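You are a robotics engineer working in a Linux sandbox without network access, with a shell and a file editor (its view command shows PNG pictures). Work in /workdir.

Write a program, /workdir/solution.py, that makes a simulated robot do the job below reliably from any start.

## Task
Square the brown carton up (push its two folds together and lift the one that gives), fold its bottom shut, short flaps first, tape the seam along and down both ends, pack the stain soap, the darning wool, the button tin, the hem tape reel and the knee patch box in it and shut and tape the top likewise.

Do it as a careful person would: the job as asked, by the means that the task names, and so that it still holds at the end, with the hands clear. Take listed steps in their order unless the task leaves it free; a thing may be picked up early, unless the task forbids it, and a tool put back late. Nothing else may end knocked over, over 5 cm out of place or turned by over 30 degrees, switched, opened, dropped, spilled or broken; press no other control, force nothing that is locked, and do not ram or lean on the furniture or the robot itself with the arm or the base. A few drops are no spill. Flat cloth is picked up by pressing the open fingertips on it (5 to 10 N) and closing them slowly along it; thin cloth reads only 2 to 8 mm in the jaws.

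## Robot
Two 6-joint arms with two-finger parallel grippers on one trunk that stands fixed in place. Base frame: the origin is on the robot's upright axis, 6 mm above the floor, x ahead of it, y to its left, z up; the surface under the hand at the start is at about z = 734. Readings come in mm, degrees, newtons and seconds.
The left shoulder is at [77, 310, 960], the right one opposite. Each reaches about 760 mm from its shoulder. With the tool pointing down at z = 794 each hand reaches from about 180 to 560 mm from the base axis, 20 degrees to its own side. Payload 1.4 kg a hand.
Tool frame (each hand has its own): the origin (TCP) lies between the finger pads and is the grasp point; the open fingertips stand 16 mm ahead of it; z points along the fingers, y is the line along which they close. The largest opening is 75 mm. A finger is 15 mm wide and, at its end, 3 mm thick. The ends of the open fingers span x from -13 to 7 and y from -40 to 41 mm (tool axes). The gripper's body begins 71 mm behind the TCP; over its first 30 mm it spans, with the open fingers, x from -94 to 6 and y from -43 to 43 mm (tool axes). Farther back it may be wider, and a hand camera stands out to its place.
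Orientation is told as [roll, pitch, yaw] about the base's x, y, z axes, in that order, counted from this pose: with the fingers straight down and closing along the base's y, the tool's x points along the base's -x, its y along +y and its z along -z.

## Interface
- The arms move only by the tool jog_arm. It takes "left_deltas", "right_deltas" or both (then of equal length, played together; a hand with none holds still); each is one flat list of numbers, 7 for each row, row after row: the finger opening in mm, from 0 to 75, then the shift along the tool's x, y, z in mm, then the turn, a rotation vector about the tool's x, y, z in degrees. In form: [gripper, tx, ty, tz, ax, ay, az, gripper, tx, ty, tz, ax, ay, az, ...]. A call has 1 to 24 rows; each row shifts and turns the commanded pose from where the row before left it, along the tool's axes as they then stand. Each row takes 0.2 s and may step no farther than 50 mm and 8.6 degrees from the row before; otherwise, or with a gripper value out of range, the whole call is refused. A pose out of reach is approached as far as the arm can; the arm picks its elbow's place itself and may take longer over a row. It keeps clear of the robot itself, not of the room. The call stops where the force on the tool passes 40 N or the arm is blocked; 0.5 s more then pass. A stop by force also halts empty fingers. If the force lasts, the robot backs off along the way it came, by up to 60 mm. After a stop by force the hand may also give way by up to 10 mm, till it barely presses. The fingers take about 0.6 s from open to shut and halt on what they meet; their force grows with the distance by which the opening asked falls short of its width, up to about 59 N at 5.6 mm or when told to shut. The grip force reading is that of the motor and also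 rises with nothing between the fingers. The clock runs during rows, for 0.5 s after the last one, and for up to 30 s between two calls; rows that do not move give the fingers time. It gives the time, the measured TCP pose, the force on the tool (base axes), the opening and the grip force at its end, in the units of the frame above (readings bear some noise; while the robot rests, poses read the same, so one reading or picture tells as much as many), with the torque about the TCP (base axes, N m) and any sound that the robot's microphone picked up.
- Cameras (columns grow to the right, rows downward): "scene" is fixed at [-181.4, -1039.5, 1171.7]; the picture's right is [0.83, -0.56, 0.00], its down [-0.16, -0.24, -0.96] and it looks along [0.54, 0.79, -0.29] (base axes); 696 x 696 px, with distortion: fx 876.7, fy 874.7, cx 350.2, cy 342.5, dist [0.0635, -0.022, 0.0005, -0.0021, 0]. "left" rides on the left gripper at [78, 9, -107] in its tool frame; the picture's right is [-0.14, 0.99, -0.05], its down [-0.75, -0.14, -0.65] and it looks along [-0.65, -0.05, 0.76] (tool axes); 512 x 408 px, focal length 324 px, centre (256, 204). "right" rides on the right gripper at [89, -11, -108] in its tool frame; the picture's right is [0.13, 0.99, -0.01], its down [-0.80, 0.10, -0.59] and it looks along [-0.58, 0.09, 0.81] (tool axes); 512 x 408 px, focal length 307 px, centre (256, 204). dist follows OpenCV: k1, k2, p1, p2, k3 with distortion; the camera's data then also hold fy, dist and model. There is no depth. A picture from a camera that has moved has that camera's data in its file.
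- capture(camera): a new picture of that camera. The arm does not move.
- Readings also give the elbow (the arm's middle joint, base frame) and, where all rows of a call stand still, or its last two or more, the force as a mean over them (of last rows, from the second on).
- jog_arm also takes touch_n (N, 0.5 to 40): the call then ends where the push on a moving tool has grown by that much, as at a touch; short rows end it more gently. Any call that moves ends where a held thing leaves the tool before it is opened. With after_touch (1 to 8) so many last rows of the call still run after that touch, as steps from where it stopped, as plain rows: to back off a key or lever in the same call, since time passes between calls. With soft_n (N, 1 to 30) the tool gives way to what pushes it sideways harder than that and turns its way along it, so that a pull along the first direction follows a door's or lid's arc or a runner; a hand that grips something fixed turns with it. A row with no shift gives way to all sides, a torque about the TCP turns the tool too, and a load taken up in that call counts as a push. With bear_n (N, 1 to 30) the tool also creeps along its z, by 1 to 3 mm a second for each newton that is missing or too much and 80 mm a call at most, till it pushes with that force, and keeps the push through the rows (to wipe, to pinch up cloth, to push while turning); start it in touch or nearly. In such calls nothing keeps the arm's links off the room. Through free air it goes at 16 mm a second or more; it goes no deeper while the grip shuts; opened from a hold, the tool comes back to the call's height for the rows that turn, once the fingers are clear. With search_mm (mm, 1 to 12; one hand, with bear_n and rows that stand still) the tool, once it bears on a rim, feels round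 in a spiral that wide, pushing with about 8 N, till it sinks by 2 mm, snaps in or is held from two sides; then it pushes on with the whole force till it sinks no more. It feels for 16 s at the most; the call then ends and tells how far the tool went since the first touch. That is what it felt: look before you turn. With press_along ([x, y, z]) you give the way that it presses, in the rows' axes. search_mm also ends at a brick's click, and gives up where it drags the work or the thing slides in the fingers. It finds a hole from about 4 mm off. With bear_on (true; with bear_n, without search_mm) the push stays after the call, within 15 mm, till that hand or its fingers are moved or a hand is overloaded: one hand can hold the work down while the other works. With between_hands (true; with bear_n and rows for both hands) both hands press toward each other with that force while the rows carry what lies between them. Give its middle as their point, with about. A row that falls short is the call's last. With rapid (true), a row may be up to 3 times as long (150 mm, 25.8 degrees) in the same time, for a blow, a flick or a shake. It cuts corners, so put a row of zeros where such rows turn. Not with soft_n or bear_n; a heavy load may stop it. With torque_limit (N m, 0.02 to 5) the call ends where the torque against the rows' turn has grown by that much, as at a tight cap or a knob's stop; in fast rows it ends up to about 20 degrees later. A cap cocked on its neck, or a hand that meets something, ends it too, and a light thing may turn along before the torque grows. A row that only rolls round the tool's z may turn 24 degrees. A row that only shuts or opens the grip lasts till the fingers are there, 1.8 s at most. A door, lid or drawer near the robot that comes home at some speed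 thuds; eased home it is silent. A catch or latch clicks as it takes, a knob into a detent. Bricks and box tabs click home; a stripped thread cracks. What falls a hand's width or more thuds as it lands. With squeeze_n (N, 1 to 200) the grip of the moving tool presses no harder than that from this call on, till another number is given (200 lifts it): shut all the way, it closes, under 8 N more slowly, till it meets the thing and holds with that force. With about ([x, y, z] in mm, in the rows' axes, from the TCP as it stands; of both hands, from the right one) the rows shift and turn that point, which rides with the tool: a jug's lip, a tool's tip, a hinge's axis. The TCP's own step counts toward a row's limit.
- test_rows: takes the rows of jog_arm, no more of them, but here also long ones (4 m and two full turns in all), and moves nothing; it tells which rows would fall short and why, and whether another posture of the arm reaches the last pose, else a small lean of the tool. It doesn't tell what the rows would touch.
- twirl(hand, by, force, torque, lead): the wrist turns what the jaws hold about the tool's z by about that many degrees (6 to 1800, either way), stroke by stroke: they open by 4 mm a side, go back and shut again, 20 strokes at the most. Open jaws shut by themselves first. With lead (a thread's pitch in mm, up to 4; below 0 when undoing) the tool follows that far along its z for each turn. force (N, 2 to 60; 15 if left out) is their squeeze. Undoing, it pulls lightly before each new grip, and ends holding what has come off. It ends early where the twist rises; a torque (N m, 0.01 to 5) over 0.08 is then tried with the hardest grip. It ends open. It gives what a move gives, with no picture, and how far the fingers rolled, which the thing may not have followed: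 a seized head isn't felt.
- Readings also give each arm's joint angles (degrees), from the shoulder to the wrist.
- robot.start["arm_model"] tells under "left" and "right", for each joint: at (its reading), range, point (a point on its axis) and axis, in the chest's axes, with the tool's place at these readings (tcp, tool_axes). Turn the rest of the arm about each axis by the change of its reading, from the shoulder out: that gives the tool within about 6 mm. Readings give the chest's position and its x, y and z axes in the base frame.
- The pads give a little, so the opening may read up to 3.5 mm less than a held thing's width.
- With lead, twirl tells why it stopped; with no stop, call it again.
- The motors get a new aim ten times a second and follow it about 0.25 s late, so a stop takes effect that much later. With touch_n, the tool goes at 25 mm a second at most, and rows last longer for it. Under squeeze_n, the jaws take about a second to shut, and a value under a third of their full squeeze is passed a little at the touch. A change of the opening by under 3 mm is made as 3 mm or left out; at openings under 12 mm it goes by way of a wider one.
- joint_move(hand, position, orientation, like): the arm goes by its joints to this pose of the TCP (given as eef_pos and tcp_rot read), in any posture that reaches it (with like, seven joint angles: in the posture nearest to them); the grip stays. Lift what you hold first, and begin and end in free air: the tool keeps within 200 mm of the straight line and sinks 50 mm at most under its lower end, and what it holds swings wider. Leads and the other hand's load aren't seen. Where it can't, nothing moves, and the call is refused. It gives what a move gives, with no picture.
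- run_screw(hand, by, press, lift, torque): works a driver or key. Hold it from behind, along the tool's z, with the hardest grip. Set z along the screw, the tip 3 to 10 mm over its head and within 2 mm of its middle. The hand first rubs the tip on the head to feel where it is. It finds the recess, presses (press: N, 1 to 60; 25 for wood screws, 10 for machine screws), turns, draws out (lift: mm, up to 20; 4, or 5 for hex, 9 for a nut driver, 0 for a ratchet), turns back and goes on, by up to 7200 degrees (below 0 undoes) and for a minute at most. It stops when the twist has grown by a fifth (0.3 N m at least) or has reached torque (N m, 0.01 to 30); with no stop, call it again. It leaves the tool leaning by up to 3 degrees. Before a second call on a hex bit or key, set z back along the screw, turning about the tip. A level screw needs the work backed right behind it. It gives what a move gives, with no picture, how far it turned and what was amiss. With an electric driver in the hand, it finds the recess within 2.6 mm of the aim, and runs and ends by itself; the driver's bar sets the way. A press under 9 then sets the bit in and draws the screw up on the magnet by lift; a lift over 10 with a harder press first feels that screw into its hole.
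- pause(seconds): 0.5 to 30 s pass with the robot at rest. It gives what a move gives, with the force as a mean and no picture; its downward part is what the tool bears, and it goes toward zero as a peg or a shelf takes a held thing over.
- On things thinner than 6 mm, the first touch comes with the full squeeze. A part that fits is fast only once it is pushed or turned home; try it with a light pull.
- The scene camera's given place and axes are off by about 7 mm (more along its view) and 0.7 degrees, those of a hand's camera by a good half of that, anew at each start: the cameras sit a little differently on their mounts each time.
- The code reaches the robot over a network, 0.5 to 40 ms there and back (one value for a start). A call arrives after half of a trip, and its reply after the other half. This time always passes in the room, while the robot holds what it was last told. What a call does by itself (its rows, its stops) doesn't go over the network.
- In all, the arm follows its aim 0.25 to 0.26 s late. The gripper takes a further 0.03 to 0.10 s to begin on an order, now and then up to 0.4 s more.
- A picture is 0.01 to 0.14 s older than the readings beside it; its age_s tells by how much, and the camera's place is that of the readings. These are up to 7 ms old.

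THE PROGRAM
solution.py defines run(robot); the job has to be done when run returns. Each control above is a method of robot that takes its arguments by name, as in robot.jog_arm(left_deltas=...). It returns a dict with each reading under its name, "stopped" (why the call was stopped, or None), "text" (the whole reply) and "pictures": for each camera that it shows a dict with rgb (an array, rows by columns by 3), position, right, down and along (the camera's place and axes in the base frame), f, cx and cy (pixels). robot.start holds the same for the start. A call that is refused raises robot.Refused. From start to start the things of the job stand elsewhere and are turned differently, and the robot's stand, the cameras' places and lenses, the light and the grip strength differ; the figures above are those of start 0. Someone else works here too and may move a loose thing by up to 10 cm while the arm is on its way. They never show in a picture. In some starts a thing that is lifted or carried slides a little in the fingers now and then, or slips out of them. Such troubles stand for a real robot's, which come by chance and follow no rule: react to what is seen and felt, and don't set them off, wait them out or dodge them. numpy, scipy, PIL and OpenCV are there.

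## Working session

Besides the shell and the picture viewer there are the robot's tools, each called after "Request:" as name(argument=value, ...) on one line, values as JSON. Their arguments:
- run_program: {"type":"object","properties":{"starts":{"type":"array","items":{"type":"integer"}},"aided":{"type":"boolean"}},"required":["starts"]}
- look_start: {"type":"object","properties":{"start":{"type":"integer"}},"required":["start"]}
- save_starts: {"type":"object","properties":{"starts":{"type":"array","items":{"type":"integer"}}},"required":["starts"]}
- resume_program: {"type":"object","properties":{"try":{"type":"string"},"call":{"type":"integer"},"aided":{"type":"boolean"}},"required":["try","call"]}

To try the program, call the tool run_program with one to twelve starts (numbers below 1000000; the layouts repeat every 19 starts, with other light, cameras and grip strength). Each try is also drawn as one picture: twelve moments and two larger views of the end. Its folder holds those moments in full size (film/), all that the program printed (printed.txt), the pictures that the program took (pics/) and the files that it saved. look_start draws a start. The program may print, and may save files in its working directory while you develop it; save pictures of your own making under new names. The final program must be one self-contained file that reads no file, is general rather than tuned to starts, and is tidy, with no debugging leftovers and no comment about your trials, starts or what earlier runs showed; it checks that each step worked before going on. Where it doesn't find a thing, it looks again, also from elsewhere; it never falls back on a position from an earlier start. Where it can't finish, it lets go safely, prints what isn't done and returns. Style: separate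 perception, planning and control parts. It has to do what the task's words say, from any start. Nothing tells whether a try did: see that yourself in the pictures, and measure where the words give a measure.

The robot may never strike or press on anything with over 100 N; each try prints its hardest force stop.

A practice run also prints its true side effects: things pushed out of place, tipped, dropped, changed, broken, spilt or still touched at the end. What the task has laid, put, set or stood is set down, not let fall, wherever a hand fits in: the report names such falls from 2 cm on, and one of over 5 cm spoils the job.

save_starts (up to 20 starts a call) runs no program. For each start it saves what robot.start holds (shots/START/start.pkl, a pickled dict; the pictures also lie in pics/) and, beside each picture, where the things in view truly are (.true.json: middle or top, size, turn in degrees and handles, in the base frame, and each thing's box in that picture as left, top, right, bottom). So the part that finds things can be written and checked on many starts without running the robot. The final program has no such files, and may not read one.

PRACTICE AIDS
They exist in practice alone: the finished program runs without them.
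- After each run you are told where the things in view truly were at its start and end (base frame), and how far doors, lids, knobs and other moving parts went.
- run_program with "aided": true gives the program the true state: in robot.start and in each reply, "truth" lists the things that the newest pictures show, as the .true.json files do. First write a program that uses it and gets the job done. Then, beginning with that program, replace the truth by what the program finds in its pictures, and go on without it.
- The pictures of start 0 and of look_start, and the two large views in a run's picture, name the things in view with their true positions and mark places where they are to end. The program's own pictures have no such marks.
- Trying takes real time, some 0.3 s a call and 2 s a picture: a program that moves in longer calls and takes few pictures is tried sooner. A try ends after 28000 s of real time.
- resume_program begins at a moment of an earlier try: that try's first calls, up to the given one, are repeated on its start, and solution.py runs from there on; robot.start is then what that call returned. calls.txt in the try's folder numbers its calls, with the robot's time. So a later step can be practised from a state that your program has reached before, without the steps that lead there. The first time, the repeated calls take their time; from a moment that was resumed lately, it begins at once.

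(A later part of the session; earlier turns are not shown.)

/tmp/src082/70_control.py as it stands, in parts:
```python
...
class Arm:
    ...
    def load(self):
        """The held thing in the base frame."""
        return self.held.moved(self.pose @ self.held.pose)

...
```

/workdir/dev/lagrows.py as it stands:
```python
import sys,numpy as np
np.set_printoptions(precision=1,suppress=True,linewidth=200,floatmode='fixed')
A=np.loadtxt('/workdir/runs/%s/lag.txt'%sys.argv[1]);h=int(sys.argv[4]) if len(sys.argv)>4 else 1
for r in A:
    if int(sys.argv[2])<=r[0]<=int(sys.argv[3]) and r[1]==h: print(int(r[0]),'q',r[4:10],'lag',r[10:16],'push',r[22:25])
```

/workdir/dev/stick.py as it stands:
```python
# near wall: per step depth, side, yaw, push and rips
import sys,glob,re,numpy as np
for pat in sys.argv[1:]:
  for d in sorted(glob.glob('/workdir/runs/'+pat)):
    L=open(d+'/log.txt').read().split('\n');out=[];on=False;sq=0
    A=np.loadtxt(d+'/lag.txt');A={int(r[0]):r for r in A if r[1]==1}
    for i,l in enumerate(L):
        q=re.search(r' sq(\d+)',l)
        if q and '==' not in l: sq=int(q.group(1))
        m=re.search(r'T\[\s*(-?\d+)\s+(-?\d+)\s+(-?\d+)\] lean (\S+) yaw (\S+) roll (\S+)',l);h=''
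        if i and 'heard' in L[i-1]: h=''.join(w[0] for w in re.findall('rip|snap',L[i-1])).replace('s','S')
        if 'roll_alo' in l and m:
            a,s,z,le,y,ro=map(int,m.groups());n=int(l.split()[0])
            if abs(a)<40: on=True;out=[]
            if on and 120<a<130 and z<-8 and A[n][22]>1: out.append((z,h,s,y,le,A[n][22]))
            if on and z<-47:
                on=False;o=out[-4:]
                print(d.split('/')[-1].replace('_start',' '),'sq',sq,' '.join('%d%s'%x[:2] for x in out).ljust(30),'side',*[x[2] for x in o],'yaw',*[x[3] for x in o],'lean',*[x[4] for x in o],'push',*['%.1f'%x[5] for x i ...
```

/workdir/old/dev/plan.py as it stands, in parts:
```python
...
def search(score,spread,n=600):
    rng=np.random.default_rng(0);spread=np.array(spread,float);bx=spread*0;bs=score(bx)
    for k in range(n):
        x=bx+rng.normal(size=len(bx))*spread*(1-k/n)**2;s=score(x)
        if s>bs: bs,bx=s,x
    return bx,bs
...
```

```bash
cd /workdir; dev/show 113_start217 850 885 230; dev/show 113_start223 845 900 230 | grep -n "roll_alo\|heard\|tape_the" | tail -42
```

```text
850 tape_the:153 C[470 -174 802] y180 sq92 u[90 90 90 90] L[465 -175 861] m[-3 4 -9] F[1 0 -6] g20
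851 tape_the:154 L[449 -161 871] m[-1 4 -3] F[1 0 -1] g20
852 tape_the:155 C[469 -174 802] y180 sq92 u[90 90 90 90] L[503 -113 868] m[0 -1 2] F[0 0 0] g0
853 tape_the:156 L[506 -118 860] m[-3 5 -9] F[0 0 -1] g0
854 tape_the:157 L[504 -121 862] m[-2 7 -11] F[0 1 -20] g0
  # 855 ['heard: rip']
855 roll_alo:99 R[517 -172 863] m[2 -2 1] F[-2 0 -7] g22 held[1 4 2] T[-51 -9 11] lean 36 yaw -1 roll -1
  # 856 ['heard: rip']
856 roll_alo:99 R[488 -172 863] m[5 -1 1] F[-1 0 -7] g22 held[2 3 2] T[-26 -8 12] lean 37 yaw -0 roll -1
  # 857 ['heard: rip']
857 roll_alo:99 R[459 -172 863] m[4 -1 0] F[-1 1 -7] g22 held[2 3 1] T[4 -7 11] lean 40 yaw -0 roll -1
  # 858 ['heard: rip']
858 roll_alo:99 R[429 -173 863] m[4 0 1] F[-1 1 -7] g22 held[2 4 1] T[36 -5 11] lean 42 yaw -1 roll -0
  # 859 ['heard: rip']
859 roll_alo:99 R[402 -172 865] m[6 -1 -1] F[0 2 -8] g22 held[2 4 0] T[62 -9 11] lean 44 yaw -1 roll -1
  # 860 ['heard: rip']
860 roll_alo:99 R[380 -170 865] m[9 -3 0] F[1 3 -10] g22 held[2 3 0] T[84 -9 11] lean 45 yaw -1 roll -1
  # 861 ['heard: rip']
861 roll_alo:99 R[370 -170 865] m[8 -3 0] F[1 4 -10] g22 held[1 3 0] T[96 -9 11] lean 46 yaw -1 roll -1
862 roll_alo:99 R[362 -170 864] m[9 -4 1] F[2 4 -10] g22 held[2 3 0] T[102 -10 11] lean 47 yaw -1 roll -1
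863 roll_alo:99 R[352 -165 864] m[13 -9 0] F[3 4 -4] g22 held[2 1 -1] T[111 -11 11] lean 46 yaw -1 roll -2
864 roll_alo:99 R[340 -162 858] m[19 -11 7] F[1 0 2] g22 held[2 0 -1] T[123 -12 4] lean 45 yaw -0 roll -3
865 roll_alo:99 R[341 -166 859] m[17 -8 6] F[4 3 -1] g22 held[3 0 -1] T[120 -8 5] lean 47 yaw -0 roll -2
866 roll_alo:99 R[329 -170 857] m[14 -3 8] F[1 1 2] g22 held[2 -1 -1] T[134 -2 3] lean 47 yaw -0 roll -1
867 roll_alo:99 R[313 -170 846] m[18 -3 11] F[4 4 -2] g22 held[2 -2 -1] T[150 -1 -9] lean 46 yaw 0 roll -1
868 roll_alo:99 R[314 -171 835] m[15 -2 11] F[5 4 -3] g22 held[3 -2 -3] T[149 0 -20] lean 47 yaw 0 roll -1
869 roll_alo:99 R[337 -175 840] m[0 2 1] F[6 3 -2] g22 held[4 -3 -3] T[126 4 -17] lean 50 yaw 1 roll -0
870 tape_the:166 L[502 -121 862] m[1 8 -11] F[-1 0 -21] g0
871 roll_alo:99 R[337 -175 836] m[0 1 0] F[6 2 0] g22 held[3 -3 -4] T[126 4 -21] lean 50 yaw 1 roll -0
872 roll_alo:99 R[338 -176 825] m[-1 3 0] F[7 2 -1] g22 held[3 -2 -4] T[127 4 -33] lean 50 yaw -0 roll 1
873 roll_alo:99 R[338 -178 814] m[-2 4 0] F[9 4 -3] g22 held[3 -2 -5] T[126 6 -46] lean 49 yaw 1 roll 1
874 roll_alo:99 R[338 -179 804] m[-1 6 1] F[9 5 -4] g22 held[3 -2 -4] T[127 7 -54] lean 48 yaw 1 roll 1
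  # 875 ['heard: snap, rip, snap']
875 roll_alo:99 R[336 -177 798] m[1 4 4] F[4 0 3] g22 held[4 0 -4] T[128 2 -60] lean 41 yaw -0 roll 1
876 roll_alo:99 R[318 -172 808] m[2 -1 -5] F[6 7 -5] g22 held[3 -1 -2] T[147 -2 -48] lean 41 yaw 1 roll -1
877 roll_alo:99 R[317 -170 866] m[1 -3 -2] F[2 3 0] g22 held[3 -2 -3] T[146 -2 9] lean 42 yaw 0 roll -1
878 roll_alo:99 R[363 -172 911] m[1 -1 2] F[0 0 4] g22 held[3 0 -2] T[100 -3 56] lean 42 yaw -0 roll -0
879 back_off:66 L[498 -121 860] m[1 -2 2] F[-1 1 -3] g0
880 back_off:70 L[499 -117 923] m[0 1 -1] F[1 0 -1] g0
881 back_off:66 R[277 -153 1065] m[-3 1 1] F[-1 -2 5] g22 held[3 1 -1]
882 back_off:70 R[275 -151 1124] m[-1 -1 2] F[-1 -4 6] g22 held[2 0 -2]
883 == find_held [311 -172 1110] y-2 
      true [313 -172 1108] y-0 was [311 -171 1111] y-1
885 go:48 R[527 -471 829] m[5 0 4] F[0 1 7] g22 held[9 -2 1]
1:  # 845 ['heard: rip']
2:845 roll_alo:99 R[389 -190 860] m[9 -4 -2] F[2 4 -10] g22 held[2 3 1] T[85 -7 12] lean 44 yaw -2 roll -1
3:  # 846 ['heard: rip']
4:846 roll_alo:99 R[373 -189 859] m[14 -4 0] F[4 5 -12] g22 held[2 3 1] T[99 -6 12] lean 44 yaw -1 roll -1
5:847 roll_alo:99 R[366 -186 859] m[14 -7 0] F[4 6 -13] g22 held[3 3 1] T[106 -9 12] lean 45 yaw -1 roll -2
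6:848 roll_alo:99 R[358 -183 857] m[16 -9 2] F[4 4 -3] g22 held[3 2 2] T[114 -11 11] lean 45 yaw -0 roll -3
7:849 roll_alo:99 R[349 -184 854] m[19 -8 5] F[5 4 -2] g22 held[3 2 2] T[122 -10 8] lean 44 yaw 0 roll -3
8:850 roll_alo:99 R[347 -185 854] m[20 -7 5] F[7 6 -4] g22 held[3 2 2] T[124 -8 7] lean 46 yaw -1 roll -2
9:851 roll_alo:99 R[334 -187 853] m[18 -5 7] F[6 6 -4] g22 held[3 3 2] T[138 -6 6] lean 46 yaw -0 roll -2
10:852 roll_alo:99 R[318 -186 841] m[22 -5 11] F[5 5 -3] g22 held[3 2 1] T[152 -5 -6] lean 45 yaw 1 roll -2
11:853 roll_alo:99 R[315 -185 829] m[23 -5 12] F[8 7 -7] g22 held[3 2 1] T[157 -6 -19] lean 44 yaw 1 roll -2
12:854 roll_alo:99 R[345 -198 835] m[1 7 -1] F[11 8 -8] g22 held[4 3 1] T[126 5 -12] lean 50 yaw -0 roll 1
13:855 tape_the:166 L[514 -149 857] m[1 8 -12] F[-2 1 -20] g0
14:856 roll_alo:99 R[345 -198 833] m[1 7 -2] F[14 8 -8] g22 held[4 2 1] T[126 5 -15] lean 50 yaw -0 roll 1
15:857 roll_alo:99 R[345 -198 822] m[1 8 -2] F[18 11 -13] g22 held[4 2 0] T[127 6 -27] lean 50 yaw 0 roll 1
16:858 roll_alo:99 R[346 -200 809] m[0 9 -1] F[15 8 -9] g22 held[4 2 0] T[125 7 -40] lean 49 yaw 1 roll 1
17:859 roll_alo:99 R[345 -201 800] m[0 10 0] F[16 9 -10] g22 held[4 3 1] T[127 6 -49] lean 48 yaw 0 roll 1
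18:  # 860 ['heard: snap, rip, snap']
19:860 roll_alo:99 R[345 -199 797] m[0 8 0] F[11 6 -6] g22 held[4 2 0] T[126 5 -51] lean 42 yaw 0 roll 1
20:861 roll_alo:99 R[328 -195 801] m[1 5 -4] F[9 10 -9] g22 held[3 3 0] T[146 2 -48] lean 41 yaw 0 roll 0
21:862 roll_alo:99 R[326 -190 860] m[1 0 -2] F[3 3 -1] g22 held[2 2 1] T[147 -3 12] lean 42 yaw -1 roll -1
22:863 roll_alo:99 R[371 -190 908] m[2 -2 -1] F[1 1 2] g22 held[2 2 1] T[103 -4 60] lean 41 yaw -1 roll -1
```

```bash
cd /workdir; for r in 09 10 110 111 112; do python3 dev/stick.py "$r*" 2>/dev/null; done
```

```text
101 172 sq 88 -23 -28r -39 -48r              side 2 -2 -3 -4 yaw 1 2 2 2 lean 50 49 49 48 push 3.2 5.9 5.0 4.6
101 178 sq 88 -13 -19r -31 -39 -53r          side 8 6 4 6 yaw 2 1 1 1 lean 50 50 50 48 push 8.0 7.9 7.8 7.8
101 182 sq 88 -26 -28r -41r -51              side 5 4 2 -3 yaw 2 2 3 2 lean 49 48 49 49 push 3.9 6.1 7.1 7.2
101 182 sq 92                                side yaw lean push
101 185 sq 88 -15 -18r -30 -42r -50          side -1 -1 -1 0 yaw 0 0 0 0 lean 49 49 48 48 push 6.3 5.5 5.0 4.9
101 186 sq 88 -14 -19r -32r -44r -53         side -2 -2 -2 -4 yaw 2 2 2 2 lean 49 49 48 48 push 7.8 8.5 8.4 8.2
101 190 sq 88 -25 -25r -35 -48r              side 1 1 -5 -6 yaw 0 1 2 2 lean 49 49 50 49 push 4.7 5.7 5.1 6.6
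101 193 sq 88 -24 -27r -37 -49r              side -4 -9 -9 -12 yaw 3 4 4 4 lean 48 49 49 49 push 2.9 5.2 4.8 5.5
101 195 sq 88 -21 -24r -33 -44r -55          side -1 -5 -5 -7 yaw 1 2 3 2 lean 49 50 49 48 push 5.7 4.9 6.5 7.8
101 195 sq 93 -16 -17r -29 -38 -54rSr        side 1 0 -1 2 yaw -1 0 0 -1 lean 50 51 50 48 push 5.1 4.9 6.0 6.7
102 196 sq 87 -25r -23 -42 -58r              side -4 -14 -9 -4 yaw 0 3 4 4 lean 48 49 48 48 push 4.4 4.9 4.8 4.9
102 196 sq 93 -16r -18 -27r -44r -56Sr       side -6 -6 2 5 yaw 0 0 0 -1 lean 49 49 48 47 push 5.6 4.8 4.6 5.7
102 197 sq 88 -14 -13r -30 -49               side -10 -23 -20 -14 yaw 0 3 4 4 lean 51 51 51 49 push 4.7 7.4 8.2 7.9
102 197 sq 88 -10r -10 -29 -39r -51          side -18 -17 -14 -13 yaw 3 4 4 3 lean 51 51 51 49 push 7.5 8.1 7.5 7.8
102 198 sq 88 -18 -17r -30 -47 -60           side -13 -16 -13 -15 yaw 6 7 7 7 lean 51 51 50 49 push 7.1 8.4 8.0 7.8
102 198 sq 88                                side yaw lean push
102 198 sq 88 -20r -33r -50r                 side 0 2 4 yaw 3 4 3 lean 49 49 48 push 4.7 4.6 4.5
102 199 sq 91                                side yaw lean push
102 199 sq 91 -9r -11 -23r -44r -52          side -3 0 4 3 yaw -1 -1 0 -1 lean 51 51 48 48 push 8.6 8.2 8.0 7.4
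102 200 sq 88 -12 -10r -25 -44 -55r          side -21 -21 -15 -16 yaw 7 7 7 7 lean 52 52 50 49 push 8.5 8.0 7.8 7.7
102 200 sq 92 -12r -13 -26r -41r -53         side -1 -2 3 7 yaw 0 -1 0 0 lean 50 50 50 48 push 8.3 8.3 8.1 7.9
102 201 sq 88 -9r -10 -30 -44 -54            side -24 -23 -19 -18 yaw 7 7 7 7 lean 52 51 50 49 push 7.7 8.1 8.0 7.9
102 201 sq 88                                side yaw lean push
102 202 sq 88 -21r -18 -31 -51               side -2 -28 -28 -22 yaw 3 9 10 10 lean 48 49 50 48 push 3.1 4.9 5.7 6.6
102 202 sq 88                                side yaw lean push
102 203 sq 88 -22r -26 -36 -46 -59r          side -14 -14 -15 -15 yaw 7 7 7 6 lean 49 49 49 48 push 5.3 4.8 4.6 5.2
103 202 sq 88 -28r -32r -43r -58             side -1 -1 -1 -1 yaw 3 3 4 2 lean 47 47 47 46 push 1.3 3.0 3.3 3.8
104 201 sq 88 -18 -20r -30 -42r -52          side -1 -1 0 1 yaw 0 0 1 1 lean 49 49 49 47 push 3.8 3.8 4.1 4.9
105 197 sq 87 -25 -28 -37r -48r              side 1 1 1 0 yaw 1 1 1 1 lean 48 48 48 48 push 4.7 3.6 3.6 4.0
106 199 sq 87 -17 -22r -34 -41r -52          side 4 4 3 1 yaw 3 3 3 2 lean 49 49 49 48 push 5.6 6.8 6.9 7.4
107 201 sq 88 -15 -20r -25r -41r -48         side -8 -11 -11 -7 yaw 5 4 4 5 lean 50 51 49 48 push 4.8 4.7 5.9 4.1
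110 206 sq 87 -24 -27r -39 -52r              side 8 8 7 7 yaw 1 1 1 2 lean 49 49 49 48 push 4.8 6.0 6.4 6.6
110 206 sq 93 -21 -26r -34 -46r -57Sr        side 6 6 6 10 yaw -1 -1 -1 0 lean 48 48 47 47 push 3.8 3.6 3.9 3.9
110 209 sq 88 -23 -29 -38 -50r               side 4 4 5 2 yaw 2 2 2 3 lean 49 48 48 48 push 2.0 3.0 3.3 3.7
110 209 sq 93 -19 -21 -32r -47 -53Sr         side 0 0 3 4 yaw -1 -1 -1 0 lean 49 49 48 48 push 3.0 3.4 3.9 3.9
110 212 sq 90 -23 -27r -37 -46r -58          side 1 1 -1 3 yaw 1 1 0 1 lean 48 48 47 46 push 4.6 4.2 4.2 4.1
110 212 sq 90 -23 -25r -36 -49r              side 4 4 5 5 yaw 0 0 -1 -1 lean 47 47 47 46 push 4.9 3.6 3.5 3.9
```

```bash
cd /workdir; grep -n "lean\|T\[" dev/lab.py | head; sed -n '/^GUN\b/,+3p' src/20_things.py; grep -n "ROLLER\|HANDLE" src/20_things.py; python3 - <<'E'
import json,glob
f=sorted(glob.glob('/workdir/shots/*/pics/*scene*.true.json'))[0]
d=json.load(open(f))
for t in (d if isinstance(d,list) else d.get('things',d)):
    if 'gun' in str(t.get('name')) or 'tape' in str(t.get('name')) or 'carton' in str(t.get('name')): print(t)
E
```

```text
10:    th=[T[n]['now'] if n!='back wall' else 180-T[n]['now'] for n in('right wall','left wall','back wall') if n in T] or [g('right wall')]
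14:        if n in T: A.append(place(c.wall(k)));B.append(T[n]['centre'])
16:            if w+e in T: A+=[place(c.flap(k,None,lo)),place(c.flap_block(k,None,lo).pose)];B+=[T[w+e]['pivot'],T[w+e]['centre']]
127:                        G=inv(tc().lid)@t.pose;o.append('T%s lean %.0f yaw %.0f roll %.0f'%(I(apply(G,ROLLER)),atan2(-G[0,0],-G[2,0]),90-acos(G[0,2]),90-acos(G[2,2])))
165:            c=true_carton(T,T);z=round(c.left_fold[2,3]);th={n:true_thing(T,n) for n in SHAPES};p=np.mean([T[n]['centre'] for n in GOODS if n in T],0);g=apply(c.left_fold,(530,0,29));print('missing',[n for n in th if not th[n]],file=out)
81:HANDLE, ROLL, ROLLER = vec(-93.5, -17.2, 0), vec(38.5, 7.5, 0), vec(141.5, -50.5, 0)
82:ROLLER_RADIUS = 12
85:    GUN: [Block(shift(HANDLE), vec(60, 9.5, 16), 'red'), Block(shift(ROLL), vec(54, 54, 23), 'tape', True),
86:          Block(shift(ROLL), vec(37, 37, 24), 'red', True), Block(shift(ROLLER), vec(12, 12, 26), None, True),
{'name': 'brown carton inside', 'top': [454.0, -152.0, 813.0], 'size': [208.0, 138.0], 'yaw': -72.0}
{'name': 'hem tape reel', 'centre': [458.0, 171.0, 754.0], 'size': [50.0, 48.0, 28.0], 'yaw': 121.0, 'tilt': 0, 'foot_top_z': [740.0, 768.0], 'box': [252, 325, 284, 350]}
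{'name': 'brown carton left bottom flap', 'centre': [405.0, -131.0, 743.0], 'handles': [[384.0, -163.0, 743.0]], 'moves': 'turns', 'axis': [0.31, -0.95, 0.03], 'pivot': [441.0, -119.0, 743.0], 'now': 0.0, 'shut_open': [90.0, 0.0], 'box': [282, 388, 402, 429]}
{'name': 'brown carton front bottom flap', 'centre': [412.0, -166.0, 736.0], 'handles': [[373.0, -141.0, 736.0]], 'moves': 'turns', 'axis': [-0.31, 0.95, 0.0], 'pivot': [448.0, -154.0, 736.0], 'now': 0.0, 'shut_open': [90.0, 0.0], 'box': [280, 406, 419, 451]}
{'name': 'brown carton back bottom flap', 'centre': [458.0, -308.0, 745.0], 'handles': [[440.0, -351.0, 745.0]], 'moves': 'turns', 'axis': [0.31, -0.95, 0.0], 'pivot': [494.0, -297.0, 745.0], 'now': 0.0, 'shut_open': [90.0, 0.0], 'box': [369, 411, 556, 479]}
{'name': 'brown carton left wall', 'centre': [486.0, -105.0, 743.0], 'moves': 'turns', 'axis': [-0.95, -0.31, 0.0], 'pivot': [509.0, -177.0, 744.0], 'now': 2.0, 'shut_open': [90.0, 0.0], 'box': [317, 371, 442, 409]}
{'name': 'brown carton right bottom flap', 'centre': [472.0, -341.0, 739.0], 'handles': [[436.0, -327.0, 738.0]], 'moves': 'turns', 'axis': [-0.31, 0.95, -0.03], 'pivot': [508.0, -329.0, 739.0], 'now': -0.0, 'shut_open': [90.0, 0.0], 'box': [417, 447, 558, 481]}
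{'name': 'brown carton back wall', 'centre': [542.0, -281.0, 745.0], 'moves': 'turns', 'axis': [-0.95, -0.31, 0.0], 'pivot': [576.0, -386.0, 743.0], 'now': 178.0, 'shut_open': [90.0, 0.0], 'box': [402, 388, 597, 457]}
{'name': 'brown carton right wall', 'centre': [553.0, -315.0, 739.0], 'moves': 'turns', 'axis': [-0.95, -0.31, 0.0], 'pivot': [530.0, -243.0, 738.0], 'now': 2.0, 'shut_open': [90.0, 0.0], 'box': [557, 431, 595, 458]}
{'name': 'brown carton left top flap', 'centre': [567.0, -79.0, 743.0], 'handles': [[595.0, -70.0, 743.0]], 'moves': 'turns', 'axis': [-0.31, 0.95, -0.03], 'pivot': [530.0, -91.0, 743.0], 'now': 0.0, 'shut_open': [90.0, 0.0], 'box': [361, 359, 471, 389]}
{'name': 'brown carton front top flap', 'centre': [581.0, -111.0, 736.0], 'handles': [[609.0, -102.0, 736.0]], 'moves': 'turns', 'axis': [0.31, -0.95, 0.0], 'pivot': [545.0, -123.0, 736.0], 'now': 0.0, 'shut_open': [90.0, 0.0]}
{'name': 'brown carton back top flap', 'centre': [627.0, -254.0, 745.0], 'handles': [[655.0, -245.0, 745.0]], 'moves': 'turns', 'axis': [-0.31, 0.95, 0.0], 'pivot': [590.0, -266.0, 745.0], 'now': 0.0, 'shut_open': [90.0, 0.0], 'box': [447, 375, 619, 427]}
```

```bash
cd /workdir; cat > dev/far.py <<'E'
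# far wall: true depth and sounds
import sys,glob,re
for pat in sys.argv[1:]:
  for d in sorted(glob.glob('/workdir/runs/'+pat)):
    L=open(d+'/log.txt').read().split('\n');out=[]
    for i,l in enumerate(L):
        m=re.search(r'T\[\s*(-?\d+)\s+(-?\d+)\s+(-?\d+)\] lean (\S+)',l);h=''
        if i and 'heard' in L[i-1]: h=''.join(w[0] for w in re.findall('rip|snap',L[i-1])).replace('s','S')
        if 'tape_the:' in l and out: out.append('|'+h)
        if 'roll_alo' in l and m:
            a,s,z,le=map(int,m.groups())
            if a<-115 and (out or z<-25): out.append('%d%s'%(z,h)+('(a%d)'%a if a<-129 else '')+('(s%d)'%s if abs(s)>9 else ''))
            if out and z>0: print(d.split('/')[-1],*out);out=[]
E
python3 dev/far.py '113_*' '110_*' '102_*'; grep -n "heard: snap, rip, snap, rip" -A12 runs/113_start218/log.txt | cut -c1-200 | head -30
```

```text
113_start214 -47(a-134) -46 -42r | -49 -30r -18r -18 -3 |r 15(s-11)
113_start214 -45(a-140) -48 -48r | -51 -28r -24 -5r -13 | 8
113_start215 -51(a-134) -53 -55 | -55 -19r -20 -20r -11 | 6(a-130)
113_start216 -56(a-136) -55 -51r | -51 -28r -27 -22 -11r | 6
113_start216 -50(a-136) -51 -50r | -50 -23r -21 -18r -8 | 12(a-130)
113_start217 -58(a-133) -60 -60 | -46r -23r -22 -23 -13r | 0 22
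113_start217 -54 -62 -59r | -43Sr -21 -22r -21 -7r(s-10) | 7
113_start218 -58(a-134) -57 -55 | -52r -25r -26 -24 -12r | 5(a-130)
113_start218 -56(a-131) -56 -55 | -55 -27rSr -26 -18r -18 | 3(a-131)
113_start218 -54(a-132) -54 -58r | -37Sr -31 -15r -25 -12r | 5(a-130)
113_start219 -56(a-133) -54 -52 | -55 -29r -28 -27 -17r | 6
113_start219 -49(a-130) -54 -54 | -54r -31Sr -24 -23 -11r | 10(a-130)
113_start220 -59(a-135) -59 -59 | -58 -29r -29 -27 -12r | 7
113_start220 -52 -52(a-130) -52 | -53r -34r -25 -19r -12 | 8
113_start221 -39(s-11) -41(s-10) -47(a-130)(s-12) | -47(a-130)(s-11) -43(s-10) -21r(s-10) -19 -11 | 8(a-131)
113_start221 -45(s-11) -47(s-11) -47(s-11) | -49r(s-15) -33r(s-12) -19r(s-13) -19(s-13) -8(s-11) | 14(a-134)
113_start222 -61 -66 -68 | -45r -43 -28r -28 -19r | 5(a-133)
113_start222 -60 -63 -63 | -53r -34Sr -27 -28 -16r | 5(a-134)
113_start223 -58(a-134) -61 -59 | -57 -21r -28 -24 -12r | 3
113_start223 -54(a-130) -53 -51rSr | -51 -32r -19 -19 -10 | 6
113_start224 -49(a-140) -50 -49r | -49 -8r -6 -9 0 |r 19(s-10)
113_start224 -49(a-142) -55 -54r |Sr -41 -20r -18r -17 -5 | 13
113_start225 -49 -43 -43r | -43 -43 -17r -17 -5 | 11
113_start225 -53 -48 -63rSr | -46Sr -25 -25 -24 -8r | 11(a-134)(s-12)
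110_start206 -59(a-134) -59 -59 | -55 -38r -38 -27 -18r | -3 18
110_start206 -60 -75 -75 |r -63 -26Sr -26 -27 -16r | 4(a-135)
110_start209 -56(a-138) -62 -62 | -50r -35 -25 -21 -12r | 7(a-130)
110_start209 -52(a-143) -69 -68r | -47rSr -16r -17 -25r(s-10) -12r | 6(a-132)
110_start212 -48 -48 -49 | -50r -41 -37r -25 -14r | 8(a-136)
110_start212 -59 -56 -56 | -56 -46rSr -28 -24 -15r | 7(a-135)(s-12)
102_start196 -56(a-137) -56 -58 | -59 -22r -31 -30 -12r | -2 20
102_start196 -57(a-135) -60 -60 | -59r -24Sr -22 -19r -18 | 6
102_start197 -57(a-133) -55 -55 | -55 -14r(s-12) -26r(s-11) -20r(s-12) -8(s-12) | 10(s-11)
102_start197 -59(a-131) -60(a-131) -60(a-130) | -56 -36r -19r -13 -13 | 9
102_start197 -59(a-143) -55(a-131) -56(a-132)(s-10) | -51 -25r -25 -18r -11 | -4 26(s-10)
102_start198 -70(a-133) -70 -65 | -50r -23 -22 -9r -21r | 0r 23
102_start198 -63(a-139) -57(a-131) -54 | -50 -33r -23 -22 -12r | 10(s-10)
102_start198 -56(a-137) -66(a-131) -60(a-131) | -39r -33 -25 -22
102_start199 -47(a-131) -48 -49r | -40r -27 -26 -15r -7 | 13(a-133)
102_start199 -52(a-132) -55 -55r | -50Sr -18 -10 -24r -10r | 7
102_start200 -51(a-133) -46 -54r | -54 -23r -23 -17r -8 | 9
102_start200 -46(a-136) -52 -53r | -43Sr -22r -16 -16 -6 | 13(a-133)
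102_start201 -48(a-133) -49 -49r | -42 -40r -13 -17 -10 | 7
102_start201 -44(a-140) -51 -57(a-130) | -50 -23r -22 -20 -9r | 15r
102_start201 -58(a-140) -60(a-130) -60(a-131) | -56(a-130) -23r -30 -30 -21 |r 13
102_start202 -48 -49 -49 | -51r -39r -16 -17 -12 | 7(a-136)
102_start202 -54(a-134)(s-13) -49(a-134)(s-11) -48(a-133)(s-11) | -48(a-133)(s-10) -44(a-131)(s-11) -34(a-130)(s-12) -23r(s-15) -16(s-16) | 6(a-130)(s-21)
102_start202 -50(a-134)(s-14) -46(a-133)(s-11) -45(a-133)(s-10) | -44(a-133)(s-10) -32(s-10) -31(s-10) -18r(s-15) -9(s-17) | 10(s-16)
102_start203 -65(a-137) -67(a-130) -68 | -58 -45r -32 -28 -24 | 0(a-135) 15
892:  # 881 ['heard: snap, rip, snap, rip, snap, rip, snap, rip']
893-881 roll_alo:99 C[482 -180 792] y179 t0 sq93 u[91 90 90 90] R[347 -182 790] m[3 1 2] F[5 1 2] g22 held[6 2 0] T[127 1 -54] lean 41 yaw -1 roll 0
894-882 roll_alo:99 R[345 -179 788] m[6 -2 1] F[4 -1 4] g22 held[5 2 0] T[131 -1 -56] lean 33 yaw -1 roll -0
895-883 roll_alo:99 R[342 -174 795] m[8 -7 -8] F[6 1 0] g22 held[4 4 0] T[133 -9 -49] lean 25 yaw -2 roll -2
896-884 roll_alo:99 R[338 -167 801] m[13 -14 -14] F[7 0 -2] g22 held[3 2 1] T[139 -13 -43] lean 16 yaw -1 roll -3
897-885 roll_alo:99 R[319 -179 785] m[15 -2 2] F[1 -1 3] g22 held[2 2 0] T[160 -1 -60] lean 15 yaw -1 roll -0
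898-886 roll_alo:99 R[326 -189 843] m[6 8 10] F[0 0 4] g22 held[3 2 -1] T[152 9 -3] lean 39 yaw 1 roll 2
899-887 roll_alo:99 R[375 -186 896] m[2 5 6] F[-1 0 5] g22 held[3 2 0] T[102 5 52] lean 41 yaw -0 roll 1
900-888 back_off:66 L[522 -127 849] m[2 -1 1] F[0 -1 -4] g0
901-889 back_off:70 L[527 -122 910] m[-3 -2 -1] F[1 -2 -2] g0
902-890 back_off:66 R[289 -164 1051] m[0 0 4] F[0 -2 6] g22 held[4 2 0]
903-891 back_off:70 R[288 -162 1114] m[0 -2 1] F[-3 -6 6] g22 held[3 3 0]
904-892 == find_held [323 -180 1098] y-2 (0.5s) 
```

```bash
cd /workdir
cat > solution.py <<'E'
import numpy as np
from scipy.spatial.transform import Rotation as R
def run(robot):
    r=robot.start
    for k in range(10):
        M=R.from_euler('xyz',r['right_tcp_rot'],degrees=True).as_matrix()@np.diag([-1,1,-1])
        d=M.T@np.array([3.,0,0])
        r=robot.jog_arm(right_deltas=[0,*d,0,0,0]*2)
        print(k,r['right_eef_pos'],r['right_tcp_rot'],r['right_wrist_force'],r['right_moment'],r['text'].partition('heard')[2][:60])
E
sed -n 850,862p runs/113_start223/calls.txt | cut -c1-200; python3 dev/lagrows.py 113_start223 846 861
```

```text
850 1835.7 s jog_arm
851 1836.8 s jog_arm
852 1838.0 s jog_arm
853 1839.2 s jog_arm
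854 1840.4 s jog_arm
855 1841.3 s jog_arm
856 1842.2 s jog_arm
857 1843.4 s jog_arm
858 1844.7 s jog_arm
859 1845.6 s jog_arm
860 1847.2 s jog_arm
861 1848.8 s jog_arm
862 1851.8 s jog_arm
846 q [-14.7 -28.9  58.5  33.2  65.6  73.4] lag [-0.6  2.5  3.7  4.8 -2.8  2.1] push [ -0.5   1.4 -10.8]
847 q [-15.6 -30.8  60.0  34.8  66.7  71.6] lag [-0.3  2.1  3.7  4.6 -3.5  2.8] push [ -0.5   1.5 -10.8]
848 q [-15.9 -32.3  60.8  35.8  67.8  70.5] lag [-0.5  0.1  1.9 -2.6  3.5 -0.5] push [-0.3  1.4 -1.8]
849 q [-16.6 -34.5  61.9  37.8  67.9  69.9] lag [-0.5 -0.2  1.7 -4.5  4.9 -1.6] push [-0.2  1.3 -1.7]
850 q [-17.1 -36.4  63.3  37.8  68.0  68.7] lag [-0.5  0.2  1.9 -7.3  5.3 -1.1] push [-0.2  1.3 -1.7]
851 q [-18.8 -39.8  64.1  43.8  68.3  65.1] lag [-0.3 -0.2  1.9 -4.8  5.9 -0.9] push [-0.2  1.4 -1.7]
852 q [-20.2 -41.7  66.4  47.6  68.4  61.7] lag [-0.4 -0.3  1.9 -4.4  5.1 -0.8] push [ 0.1  1.4 -2.8]
853 q [-20.5 -41.6  69.3  45.1  68.4  61.3] lag [-0.5  1.4  1.4 -7.1  4.3 -1.4] push [ 1.0  1.4 -3.6]
854 q [-19.7 -39.0  69.3  36.4  67.4  61.6] lag [ 0.8  1.3  1.8 -9.4  2.8  1.0] push [ 4.2  1.2 -3.9]
856 q [-19.6 -38.9  70.0  35.0  67.4  61.8] lag [  0.2   1.5   1.5 -12.6   2.5  -0.6] push [ 6.4  1.2 -4.1]
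857 q [-19.8 -38.3  72.7  31.2  67.4  61.7] lag [  0.2   2.4   0.8 -13.1   2.5  -1.1] push [ 6.8  1.2 -4.2]
858 q [-19.2 -34.8  73.7  27.2  66.4  62.3] lag [  0.2   1.7   0.8 -13.9   1.9  -1.1] push [ 7.3  1.1 -4.2]
859 q [-19.0 -32.6  74.4  24.7  66.0  62.8] lag [  0.3   2.0   0.5 -14.0   1.9  -1.1] push [ 7.3  1.2 -4.3]
860 q [-16.4 -26.3  68.0  27.5  63.7  66.8] lag [  0.0   2.2  -3.0 -10.3   2.3  -2.0] push [ 7.3  1.2 -4.3]
861 q [-18.4 -30.6  68.9  35.3  65.3  63.2] lag [-0.0  1.0  1.4 -5.1  5.5 -0.5] push [ 1.7  1.5 -2.0]
```

Request:
resume_program(try="113_start223", call=857, aided=true)

```text
start 223: the program ran to its end; ended at 1853 s after 10 calls; force stops 0; side effects: parcel back top is still touched; parcel gun is still touched; picture: runs/114_start223/film.png
truly, at the start (base frame, mm): stain soap middle [427.0, 4.0, 765.0], turned -117.0 degrees; brown carton inside top [408.0, -238.0, 823.0], turned -97.0 degrees; darning wool middle [366.0, 94.0, 771.0], turned 21.0 degrees; button tin middle [332.0, 18.0, 764.0], turned 147.0 degrees; hem tape reel middle [457.0, 77.0, 765.0], turned 128.0 degrees; knee patch box middle [536.0, -22.0, 762.0], turned -85.0 degrees; brown carton left bottom flap middle [372.0, -198.0, 753.0], turned to 0.0 degrees (shut 90.0, open 0.0); brown carton front bottom flap middle [364.0, -232.0, 747.0], turned to 0.0 degrees (shut 90.0, open 0.0); brown carton back bottom flap middle [344.0, -381.0, 756.0], turned to 0.0 degrees (shut 90.0, open 0.0); brown carton left wall middle [456.0, -209.0, 753.0], turned to 2.0 degrees (shut 90.0, open 0.0); brown carton right bottom flap middle [344.0, -416.0, 749.0], turned to -0.0 degrees (shut 90.0, open 0.0); brown carton back wall middle [433.0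, -392.0, 756.0], turned to 178.0 degrees (shut 90.0, open 0.0); brown carton right wall middle [428.0, -427.0, 749.0], turned to 2.0 degrees (shut 90.0, open 0.0); brown carton left top flap middle [541.0, -220.0, 753.0], turned to 0.0 degrees (shut 90.0, open 0.0); brown carton front top flap middle [540.0, -255.0, 747.0], turned to 0.0 degrees (shut 90.0, open 0.0); brown carton back top flap middle [521.0, -404.0, 756.0], turned to 0.0 degrees (shut 90.0, open 0.0)
truly, at the end (base frame, mm): brown carton middle [475.0, -274.0, 797.0], turned 176.0 degrees; brown carton back top flap middle [476.0, -158.0, 848.0], turned to 90.3 degrees (shut 90.0, open 0.0); red tape gun middle [302.0, -176.0, 936.0], turned -1.0 degrees; brown carton front top flap middle [478.0, -236.0, 848.0], turned to 90.3 degrees (shut 90.0, open 0.0); brown carton right top flap middle [404.0, -191.0, 844.0], turned to 90.2 degrees (shut 90.0, open 0.0); brown carton left wall middle [589.0, -204.0, 797.0], turned to 87.4 degrees (shut 90.0, open 0.0); brown carton front bottom flap middle [478.0, -236.0, 747.0], turned to 90.0 degrees (shut 90.0, open 0.0); brown carton right wall middle [366.0, -190.0, 797.0], turned to 87.4 degrees (shut 90.0, open 0.0); goods board middle [448.0, 28.0, 748.0], turned -104.0 degrees; carton leaflet middle [763.0, -355.0, 878.0], turned -96.0 degrees; small washing tub middle [843.0, 133.0, 790.0], turned -98.0 degrees; orange t-shirt middle [841.0, 146.0, 782.0], its own corners (two of the hem, then the upper outer ends) [[760.0, 149.0, 751.0], [835.0, 155.0, 750.0], [872.0, 41.0, 750.0], [795.0, 223.0, 750.0]], the middle of its top edge [928.0, 109.0, 751.0], 20% lying open
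truly, parts that move: brown carton left bottom flap turns from 90 (shut) to 0 (open) degrees: 0 at the start, -0.3 to 153.1 on the way, 89.7 at the end; brown carton front bottom flap turns from 90 (shut) to 0 (open) degrees: 0 at the start, -2.9 to 90.4 on the way, 90 at the end; brown carton back bottom flap turns from 90 (shut) to 0 (open) degrees: 0 at the start, -17.5 to 90.4 on the way, 90 at the end; brown carton left wall turns from 90 (shut) to 0 (open) degrees: 2 at the start, 2 to 135 on the way, 87.4 at the end; brown carton right bottom flap turns from 90 (shut) to 0 (open) degrees: -0 at the start, -0 to 151.7 on the way, 89.7 at the end; brown carton back wall turns from 90 (shut) to 0 (open) degrees: 178 at the start, 45 to 178 on the way, 92.6 at the end; brown carton right wall turns from 90 (shut) to 0 (open) degrees: 2 at the start, 2 to 135 on the way, 87.4 at the end; brown carton left top flap turns from 90 (shut) to 0 (open) degrees: 0 at the start, -2.8 to 147.8 on the way, 90.1 at the end
0 [229.9, -179.9, 975.3] [64.9, 34.5, -43.9] [-5.8, -2.1, -1.1] [0.09, 0.86, 0.06] : rip
1 [234.0, -178.5, 974.0] [64.2, 35.7, -44.4] [-5.6, -1.6, -1.3] [0.1, 0.95, 0.06] 
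2 [236.3, -178.2, 972.6] [63.8, 36.5, -44.5] [-6.9, -0.2, -2.0] [0.08, 1.0, 0.06] 
3 [239.6, -177.2, 971.0] [63.1, 37.4, -44.9] [-6.9, 0.6, -1.9] [0.13, 1.01, 0.09] : rip
4 [242.7, -176.0, 968.9] [62.6, 38.3, -45.2] [-8.4, 0.3, -3.5] [0.08, 1.06, 0.04] 
5 [245.1, -175.2, 966.9] [62.0, 39.1, -45.5] [-8.5, 1.7, -4.6] [0.06, 1.07, 0.12] 
6 [247.9, -174.8, 967.0] [61.5, 39.8, -45.7] [-10.5, 0.4, -3.3] [-0.09, 1.08, 0.0] : snap
7 [251.4, -173.8, 967.9] [60.7, 40.9, -46.2] [-11.3, -0.1, -3.6] [-0.13, 1.23, 0.03] 
8 [255.0, -173.9, 968.7] [60.1, 42.0, -46.6] [-13.0, 0.8, -3.1] [-0.13, 1.28, 0.05] 
9 [258.9, -172.5, 969.5] [59.3, 43.2, -47.0] [-13.3, 0.9, -4.4] [-0.12, 1.39, 0.06]
```

```bash
cd /workdir; dev/show 113_start215 279 400 200 | cut -c1-220 | head -120
```

```text
279 == find_carton C[463 -195 868] y175 t1 sq87 u[87 53 91 52] 
      true C[464 -195 874] y175 sq87 u[91 52 92 53]
MARK 279 step
MARK 279 tape_the_seam
280 park:51 R[292 -405 1064] m[1 0 0] F[0 0 -1] g74
281 go:48 L[453 -206 986] m[11 11 1] F[4 -2 -2] g66
283 == still_there C[447 -198 875] y174 sq87 u[87 53 91 52] 
      true C[464 -195 874] y175 sq87 u[91 52 92 53]
284 back_off:66 L[457 -218 997] m[-4 12 -11] F[2 -1 -3] g66
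286 park:51 C[466 -175 874] y174 sq87 u[91 52 92 50] L[313 325 1084] m[1 1 0] F[0 0 0] g66
287 go:48 R[316 -277 1071] m[1 -3 -1] F[1 -1 -2] g74
288 go:48 L[319 17 1097] m[-1 1 1] F[0 0 0] g75
290 == find_carton C[463 -174 871] y174 t1 sq87 u[87 53 94 49] 
      true C[466 -175 874] y174 sq87 u[91 52 92 50]
291 park:51 R[292 -405 1064] m[1 0 0] F[0 0 0] g74
292 go:48 L[467 -176 994] m[-3 1 -3] F[-1 0 0] g70
294 == still_there None 
      true C[466 -175 874] y174 sq87 u[91 52 92 50]
296 park:51 L[311 325 1084] m[3 1 0] F[1 0 -1] g70
297 go:48 R[314 -254 1071] m[0 0 0] F[1 0 -1] g74
298 go:48 L[311 40 1103] m[-1 0 -1] F[0 0 0] g73
300 == find_carton C[464 -176 869] y174 t1 sq88 u[89 53 92 47] 
      true C[466 -175 874] y174 sq87 u[91 52 92 50]
301 park:51 R[292 -404 1063] m[1 0 1] F[0 0 0] g74
302 go:48 L[469 -175 994] m[-3 -1 -2] F[0 0 1] g73
303 hold_the:115 C[466 -175 874] y174 sq87 u[91 52 92 52] L[468 -175 969] m[-3 -1 -2] F[0 -1 -1] g73
304 hold_the:118 C[467 -174 874] y174 sq87 u[91 90 92 90] L[471 -178 941] m[-6 2 -20] F[1 -2 -17] g22
305 hold_the:119 L[470 -178 943] m[-5 2 -22] F[2 -2 -22] g22
306 go:48 R[512 -405 906] m[1 0 1] F[0 0 0] g74
307 == find_thing [557 -443 772] y10 
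      true [561 -442 777] y9
308 go:48 R[522 -467 833] m[2 0 4] F[0 0 0] g55
309 == still_there [558 -444 773] y11 
      true [561 -442 777] y9
310 take:14 R[522 -468 790] m[2 0 2] F[0 0 -1] g55
311 take:15 R[522 -468 789] m[2 0 3] F[0 0 0] g55
312 take:16 R[526 -469 756] m[-2 1 0] F[1 0 -2] g55
313 take:17 R[521 -467 752] m[2 -1 5] F[-1 0 1] g55
314 take:22 R[522 -468 752] m[2 0 4] F[0 0 0] g22
315 take:29 R[523 -468 753] m[1 0 8] F[-1 0 5] g22 held[3 2 4]
316 take:29 R[519 -466 758] m[5 -2 7] F[0 0 6] g22 held[2 2 3]
317 take:30 R[524 -467 836] m[0 0 1] F[0 0 5] g22 held[2 2 3]
320 go:48 R[569 -166 1095] m[-1 -1 -1] F[0 0 4] g22 held[-1 4 5]
321 == find_held [597 -189 1065] y-6 
      true [596 -187 1069] y-4 was [597 -191 1065] y-7
322 roll_alo:99 R[601 -191 872] m[1 -1 -1] F[1 1 3] g22 held[0 3 4] T[-134 1 -51] lean 15 yaw 1 roll -1
323 roll_alo:99 R[591 -191 870] m[-2 0 1] F[0 1 3] g22 held[0 2 4] T[-127 1 -53] lean 14 yaw 2 roll -1
324 roll_alo:99 R[588 -192 868] m[1 1 3] F[-6 1 3] g22 held[0 2 4] T[-126 3 -55] lean 14 yaw 1 roll -1
325 tape_the:130 L[471 -178 942] m[-6 2 -21] F[4 -2 -22] g21
326 roll_alo:99 R[588 -191 868] m[1 1 10] F[-7 1 4] g22 held[1 2 4] T[-126 3 -55] lean 14 yaw 1 roll -1
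  # 327 ['heard: rip']
327 roll_alo:99 R[588 -187 905] m[0 -3 -21] F[-7 1 5] g22 held[0 2 3] T[-125 -3 -19] lean 17 yaw 3 roll -3
328 roll_alo:99 R[588 -187 904] m[0 -4 -12] F[-6 2 2] g22 held[0 2 4] T[-125 -3 -20] lean 17 yaw 3 roll -3
  # 329 ['heard: rip']
329 roll_alo:99 R[587 -186 903] m[0 -5 -2] F[-6 2 1] g22 held[1 0 4] T[-127 -3 -20] lean 19 yaw 2 roll -3
330 roll_alo:99 R[586 -189 913] m[0 -2 -3] F[-5 2 2] g22 held[1 0 3] T[-125 1 -11] lean 21 yaw 2 roll -2
331 tape_the:135 L[472 -177 943] m[-7 1 -22] F[1 -2 -22] g21
332 roll_alo:99 R[591 -186 928] m[-4 -5 -3] F[0 0 4] g22 held[1 2 4] T[-130 -4 6] lean 25 yaw 1 roll -2
333 roll_alo:99 R[581 -188 949] m[0 -3 -5] F[0 0 4] g22 held[0 2 4] T[-120 -1 26] lean 27 yaw 1 roll -1
334 roll_alo:99 R[566 -187 946] m[2 -2 -1] F[0 0 5] g22 held[1 1 4] T[-105 0 24] lean 28 yaw 2 roll -1
  # 335 ['heard: rip']
335 roll_alo:99 R[559 -190 934] m[-4 3 -2] F[0 0 1] g22 held[0 2 4] T[-97 4 12] lean 31 yaw 1 roll -0
336 roll_alo:99 R[560 -190 934] m[-8 3 -2] F[-1 -1 -4] g22 held[-1 2 4] T[-97 3 12] lean 32 yaw 2 roll -0
  # 337 ['heard: rip']
337 roll_alo:99 R[539 -188 933] m[6 2 1] F[-4 0 -4] g22 held[0 2 5] T[-77 4 12] lean 32 yaw 2 roll -0
  # 338 ['heard: rip']
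338 roll_alo:99 R[528 -183 932] m[4 -2 1] F[-4 -1 -4] g22 held[0 2 5] T[-66 0 12] lean 34 yaw 1 roll -0
339 roll_alo:99 R[529 -183 933] m[4 -2 0] F[-1 0 -5] g22 held[0 2 4] T[-65 0 11] lean 34 yaw 2 roll -0
340 tape_the:153 L[472 -179 938] m[-7 4 -17] F[0 -1 -8] g22
  # 341 ['left hand out of reach, approached as far as the arm can: row 1 (row 1: the arm would meet the other arm; short by 17.0 mm and 3.0 degrees)']
342 tape_the:154 L[467 -176 936] m[0 0 0] F[0 0 0] g22
343 back_off:70 L[424 -142 963] m[12 -9 23] F[1 -1 4] g22
344 back_off:70 R[464 -157 1164] m[-1 0 0] F[0 0 4] g22 held[0 2 4]
345 == find_held [493 -181 1150] y-13 
      true [498 -180 1149] y-12 was [498 -182 1145] y-13
  # 346 ['heard: snap']
347 go:48 R[525 -466 828] m[4 2 5] F[0 1 7] g22 held[10 6 4]
348 lay_down:36 R[522 -466 783] m[7 2 6] F[0 1 6] g22 held[11 6 5]
349 lay_down:38 R[532 -470 754] m[-3 6 -1] F[1 1 6] g22 held[11 6 4]
350 lay_down:40 R[533 -471 753] m[-5 7 0] F[0 1 -2] g22 held[11 6 6]
351 lay_down:47 R[532 -470 753] m[-4 7 1] F[0 1 2] g22 held[11 6 6]
352 lay_down:49 R[532 -470 753] m[-4 7 0] F[0 1 1] g55
353 lay_down:50 R[528 -468 832] m[0 4 1] F[0 1 0] g55
!! Setback: a move was cut short (out of reach).
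354 back_off:66 L[414 -124 944] m[10 -16 17] F[3 -3 1] g22
355 back_off:70 L[374 -112 982] m[11 -8 21] F[3 -2 3] g22
356 park:51 L[316 327 1105] m[-2 -2 -21] F[5 -1 -1] g22
357 go:48 R[318 -255 1071] m[0 0 0] F[1 0 -1] g74
358 go:48 L[312 40 1106] m[-1 0 -2] F[3 -3 1] g75
360 == find_carton C[465 -175 868] y174 t1 sq88 u[89 88 90 89] 
      true C[467 -174 874] y174 sq87 u[91 90 92 90]
MARK 360 tape_the_seam
361 park:51 R[293 -405 1063] m[0 0 1] F[0 0 0] g74
362 go:48 C[464 -181 874] y176 sq87 u[91 90 92 90] L[458 -160 938] m[7 -15 10] F[1 -2 1] g35
364 == still_there C[470 -187 872] y177 t3 sq88 u[89 88 90 89] 
      true C[464 -181 874] y176 sq87 u[91 90 92 90]
365 back_off:66 C[464 -182 874] y176 sq87 u[91 90 92 90] L[455 -161 938] m[3 1 0] F[1 0 -1] g35
366 back_off:70 L[398 -146 945] m[13 -11 31] F[2 -1 4] g35
368 park:51 L[316 326 1105] m[-2 -1 -21] F[5 -1 -1] g35
369 go:48 R[323 -261 1067] m[-1 0 -1] F[0 0 0] g74
370 go:48 L[311 40 1103] m[0 1 0] F[3 -3 0] g75
372 == find_carton C[462 -183 868] y176 t1 sq88 u[89 88 90 89] 
      true C[464 -182 874] y176 sq87 u[91 90 92 90]
373 park:51 R[293 -405 1064] m[0 0 0] F[0 0 0] g74
374 go:48 C[460 -188 874] y179 sq87 u[91 90 92 90] L[456 -168 938] m[7 -16 10] F[1 -1 1] g35
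375 hold_the:115 C[460 -190 874] y179 sq87 u[91 90 92 90] l[0 3 1 0] L[465 -168 938] m[-2 -16 -15] F[1 -2 -3] g35
!! Setback: the fingers did not get onto the long flaps.
376 back_off:66 L[459 -164 938] m[6 -4 0] F[2 -1 -3] g35
377 back_off:70 L[402 -156 944] m[14 -12 29] F[2 -2 3] g35
379 park:51 C[460 -190 874] y179 sq87 u[91 90 92 90] L[317 327 1105] m[-3 -1 -21] F[5 -1 -1] g35
380 go:48 R[317 -270 1067] m[0 1 0] F[0 0 0] g74
381 go:48 L[308 31 1101] m[0 1 1] F[3 -3 1] g75
383 == find_carton C[458 -191 868] y179 t1 sq88 u[90 89 90 90] 
      true C[460 -190 874] y179 sq87 u[91 90 92 90]
MARK 383 tape_the_seam
384 park:51 R[294 -405 1065] m[-1 1 -1] F[0 0 0] g74
385 go:48 C[457 -198 874] y-178 sq87 u[91 90 92 90] L[452 -178 938] m[7 -14 8] F[0 -1 1] g35
387 == still_there C[455 -202 871] y-178 t2 sq88 u[90 89 90 90] 
      true C[457 -198 874] y-178 sq87 u[91 90 92 90]
388 hold_the:115 L[459 -177 939] m[-1 -15 -17] F[2 -2 -4] g35
```

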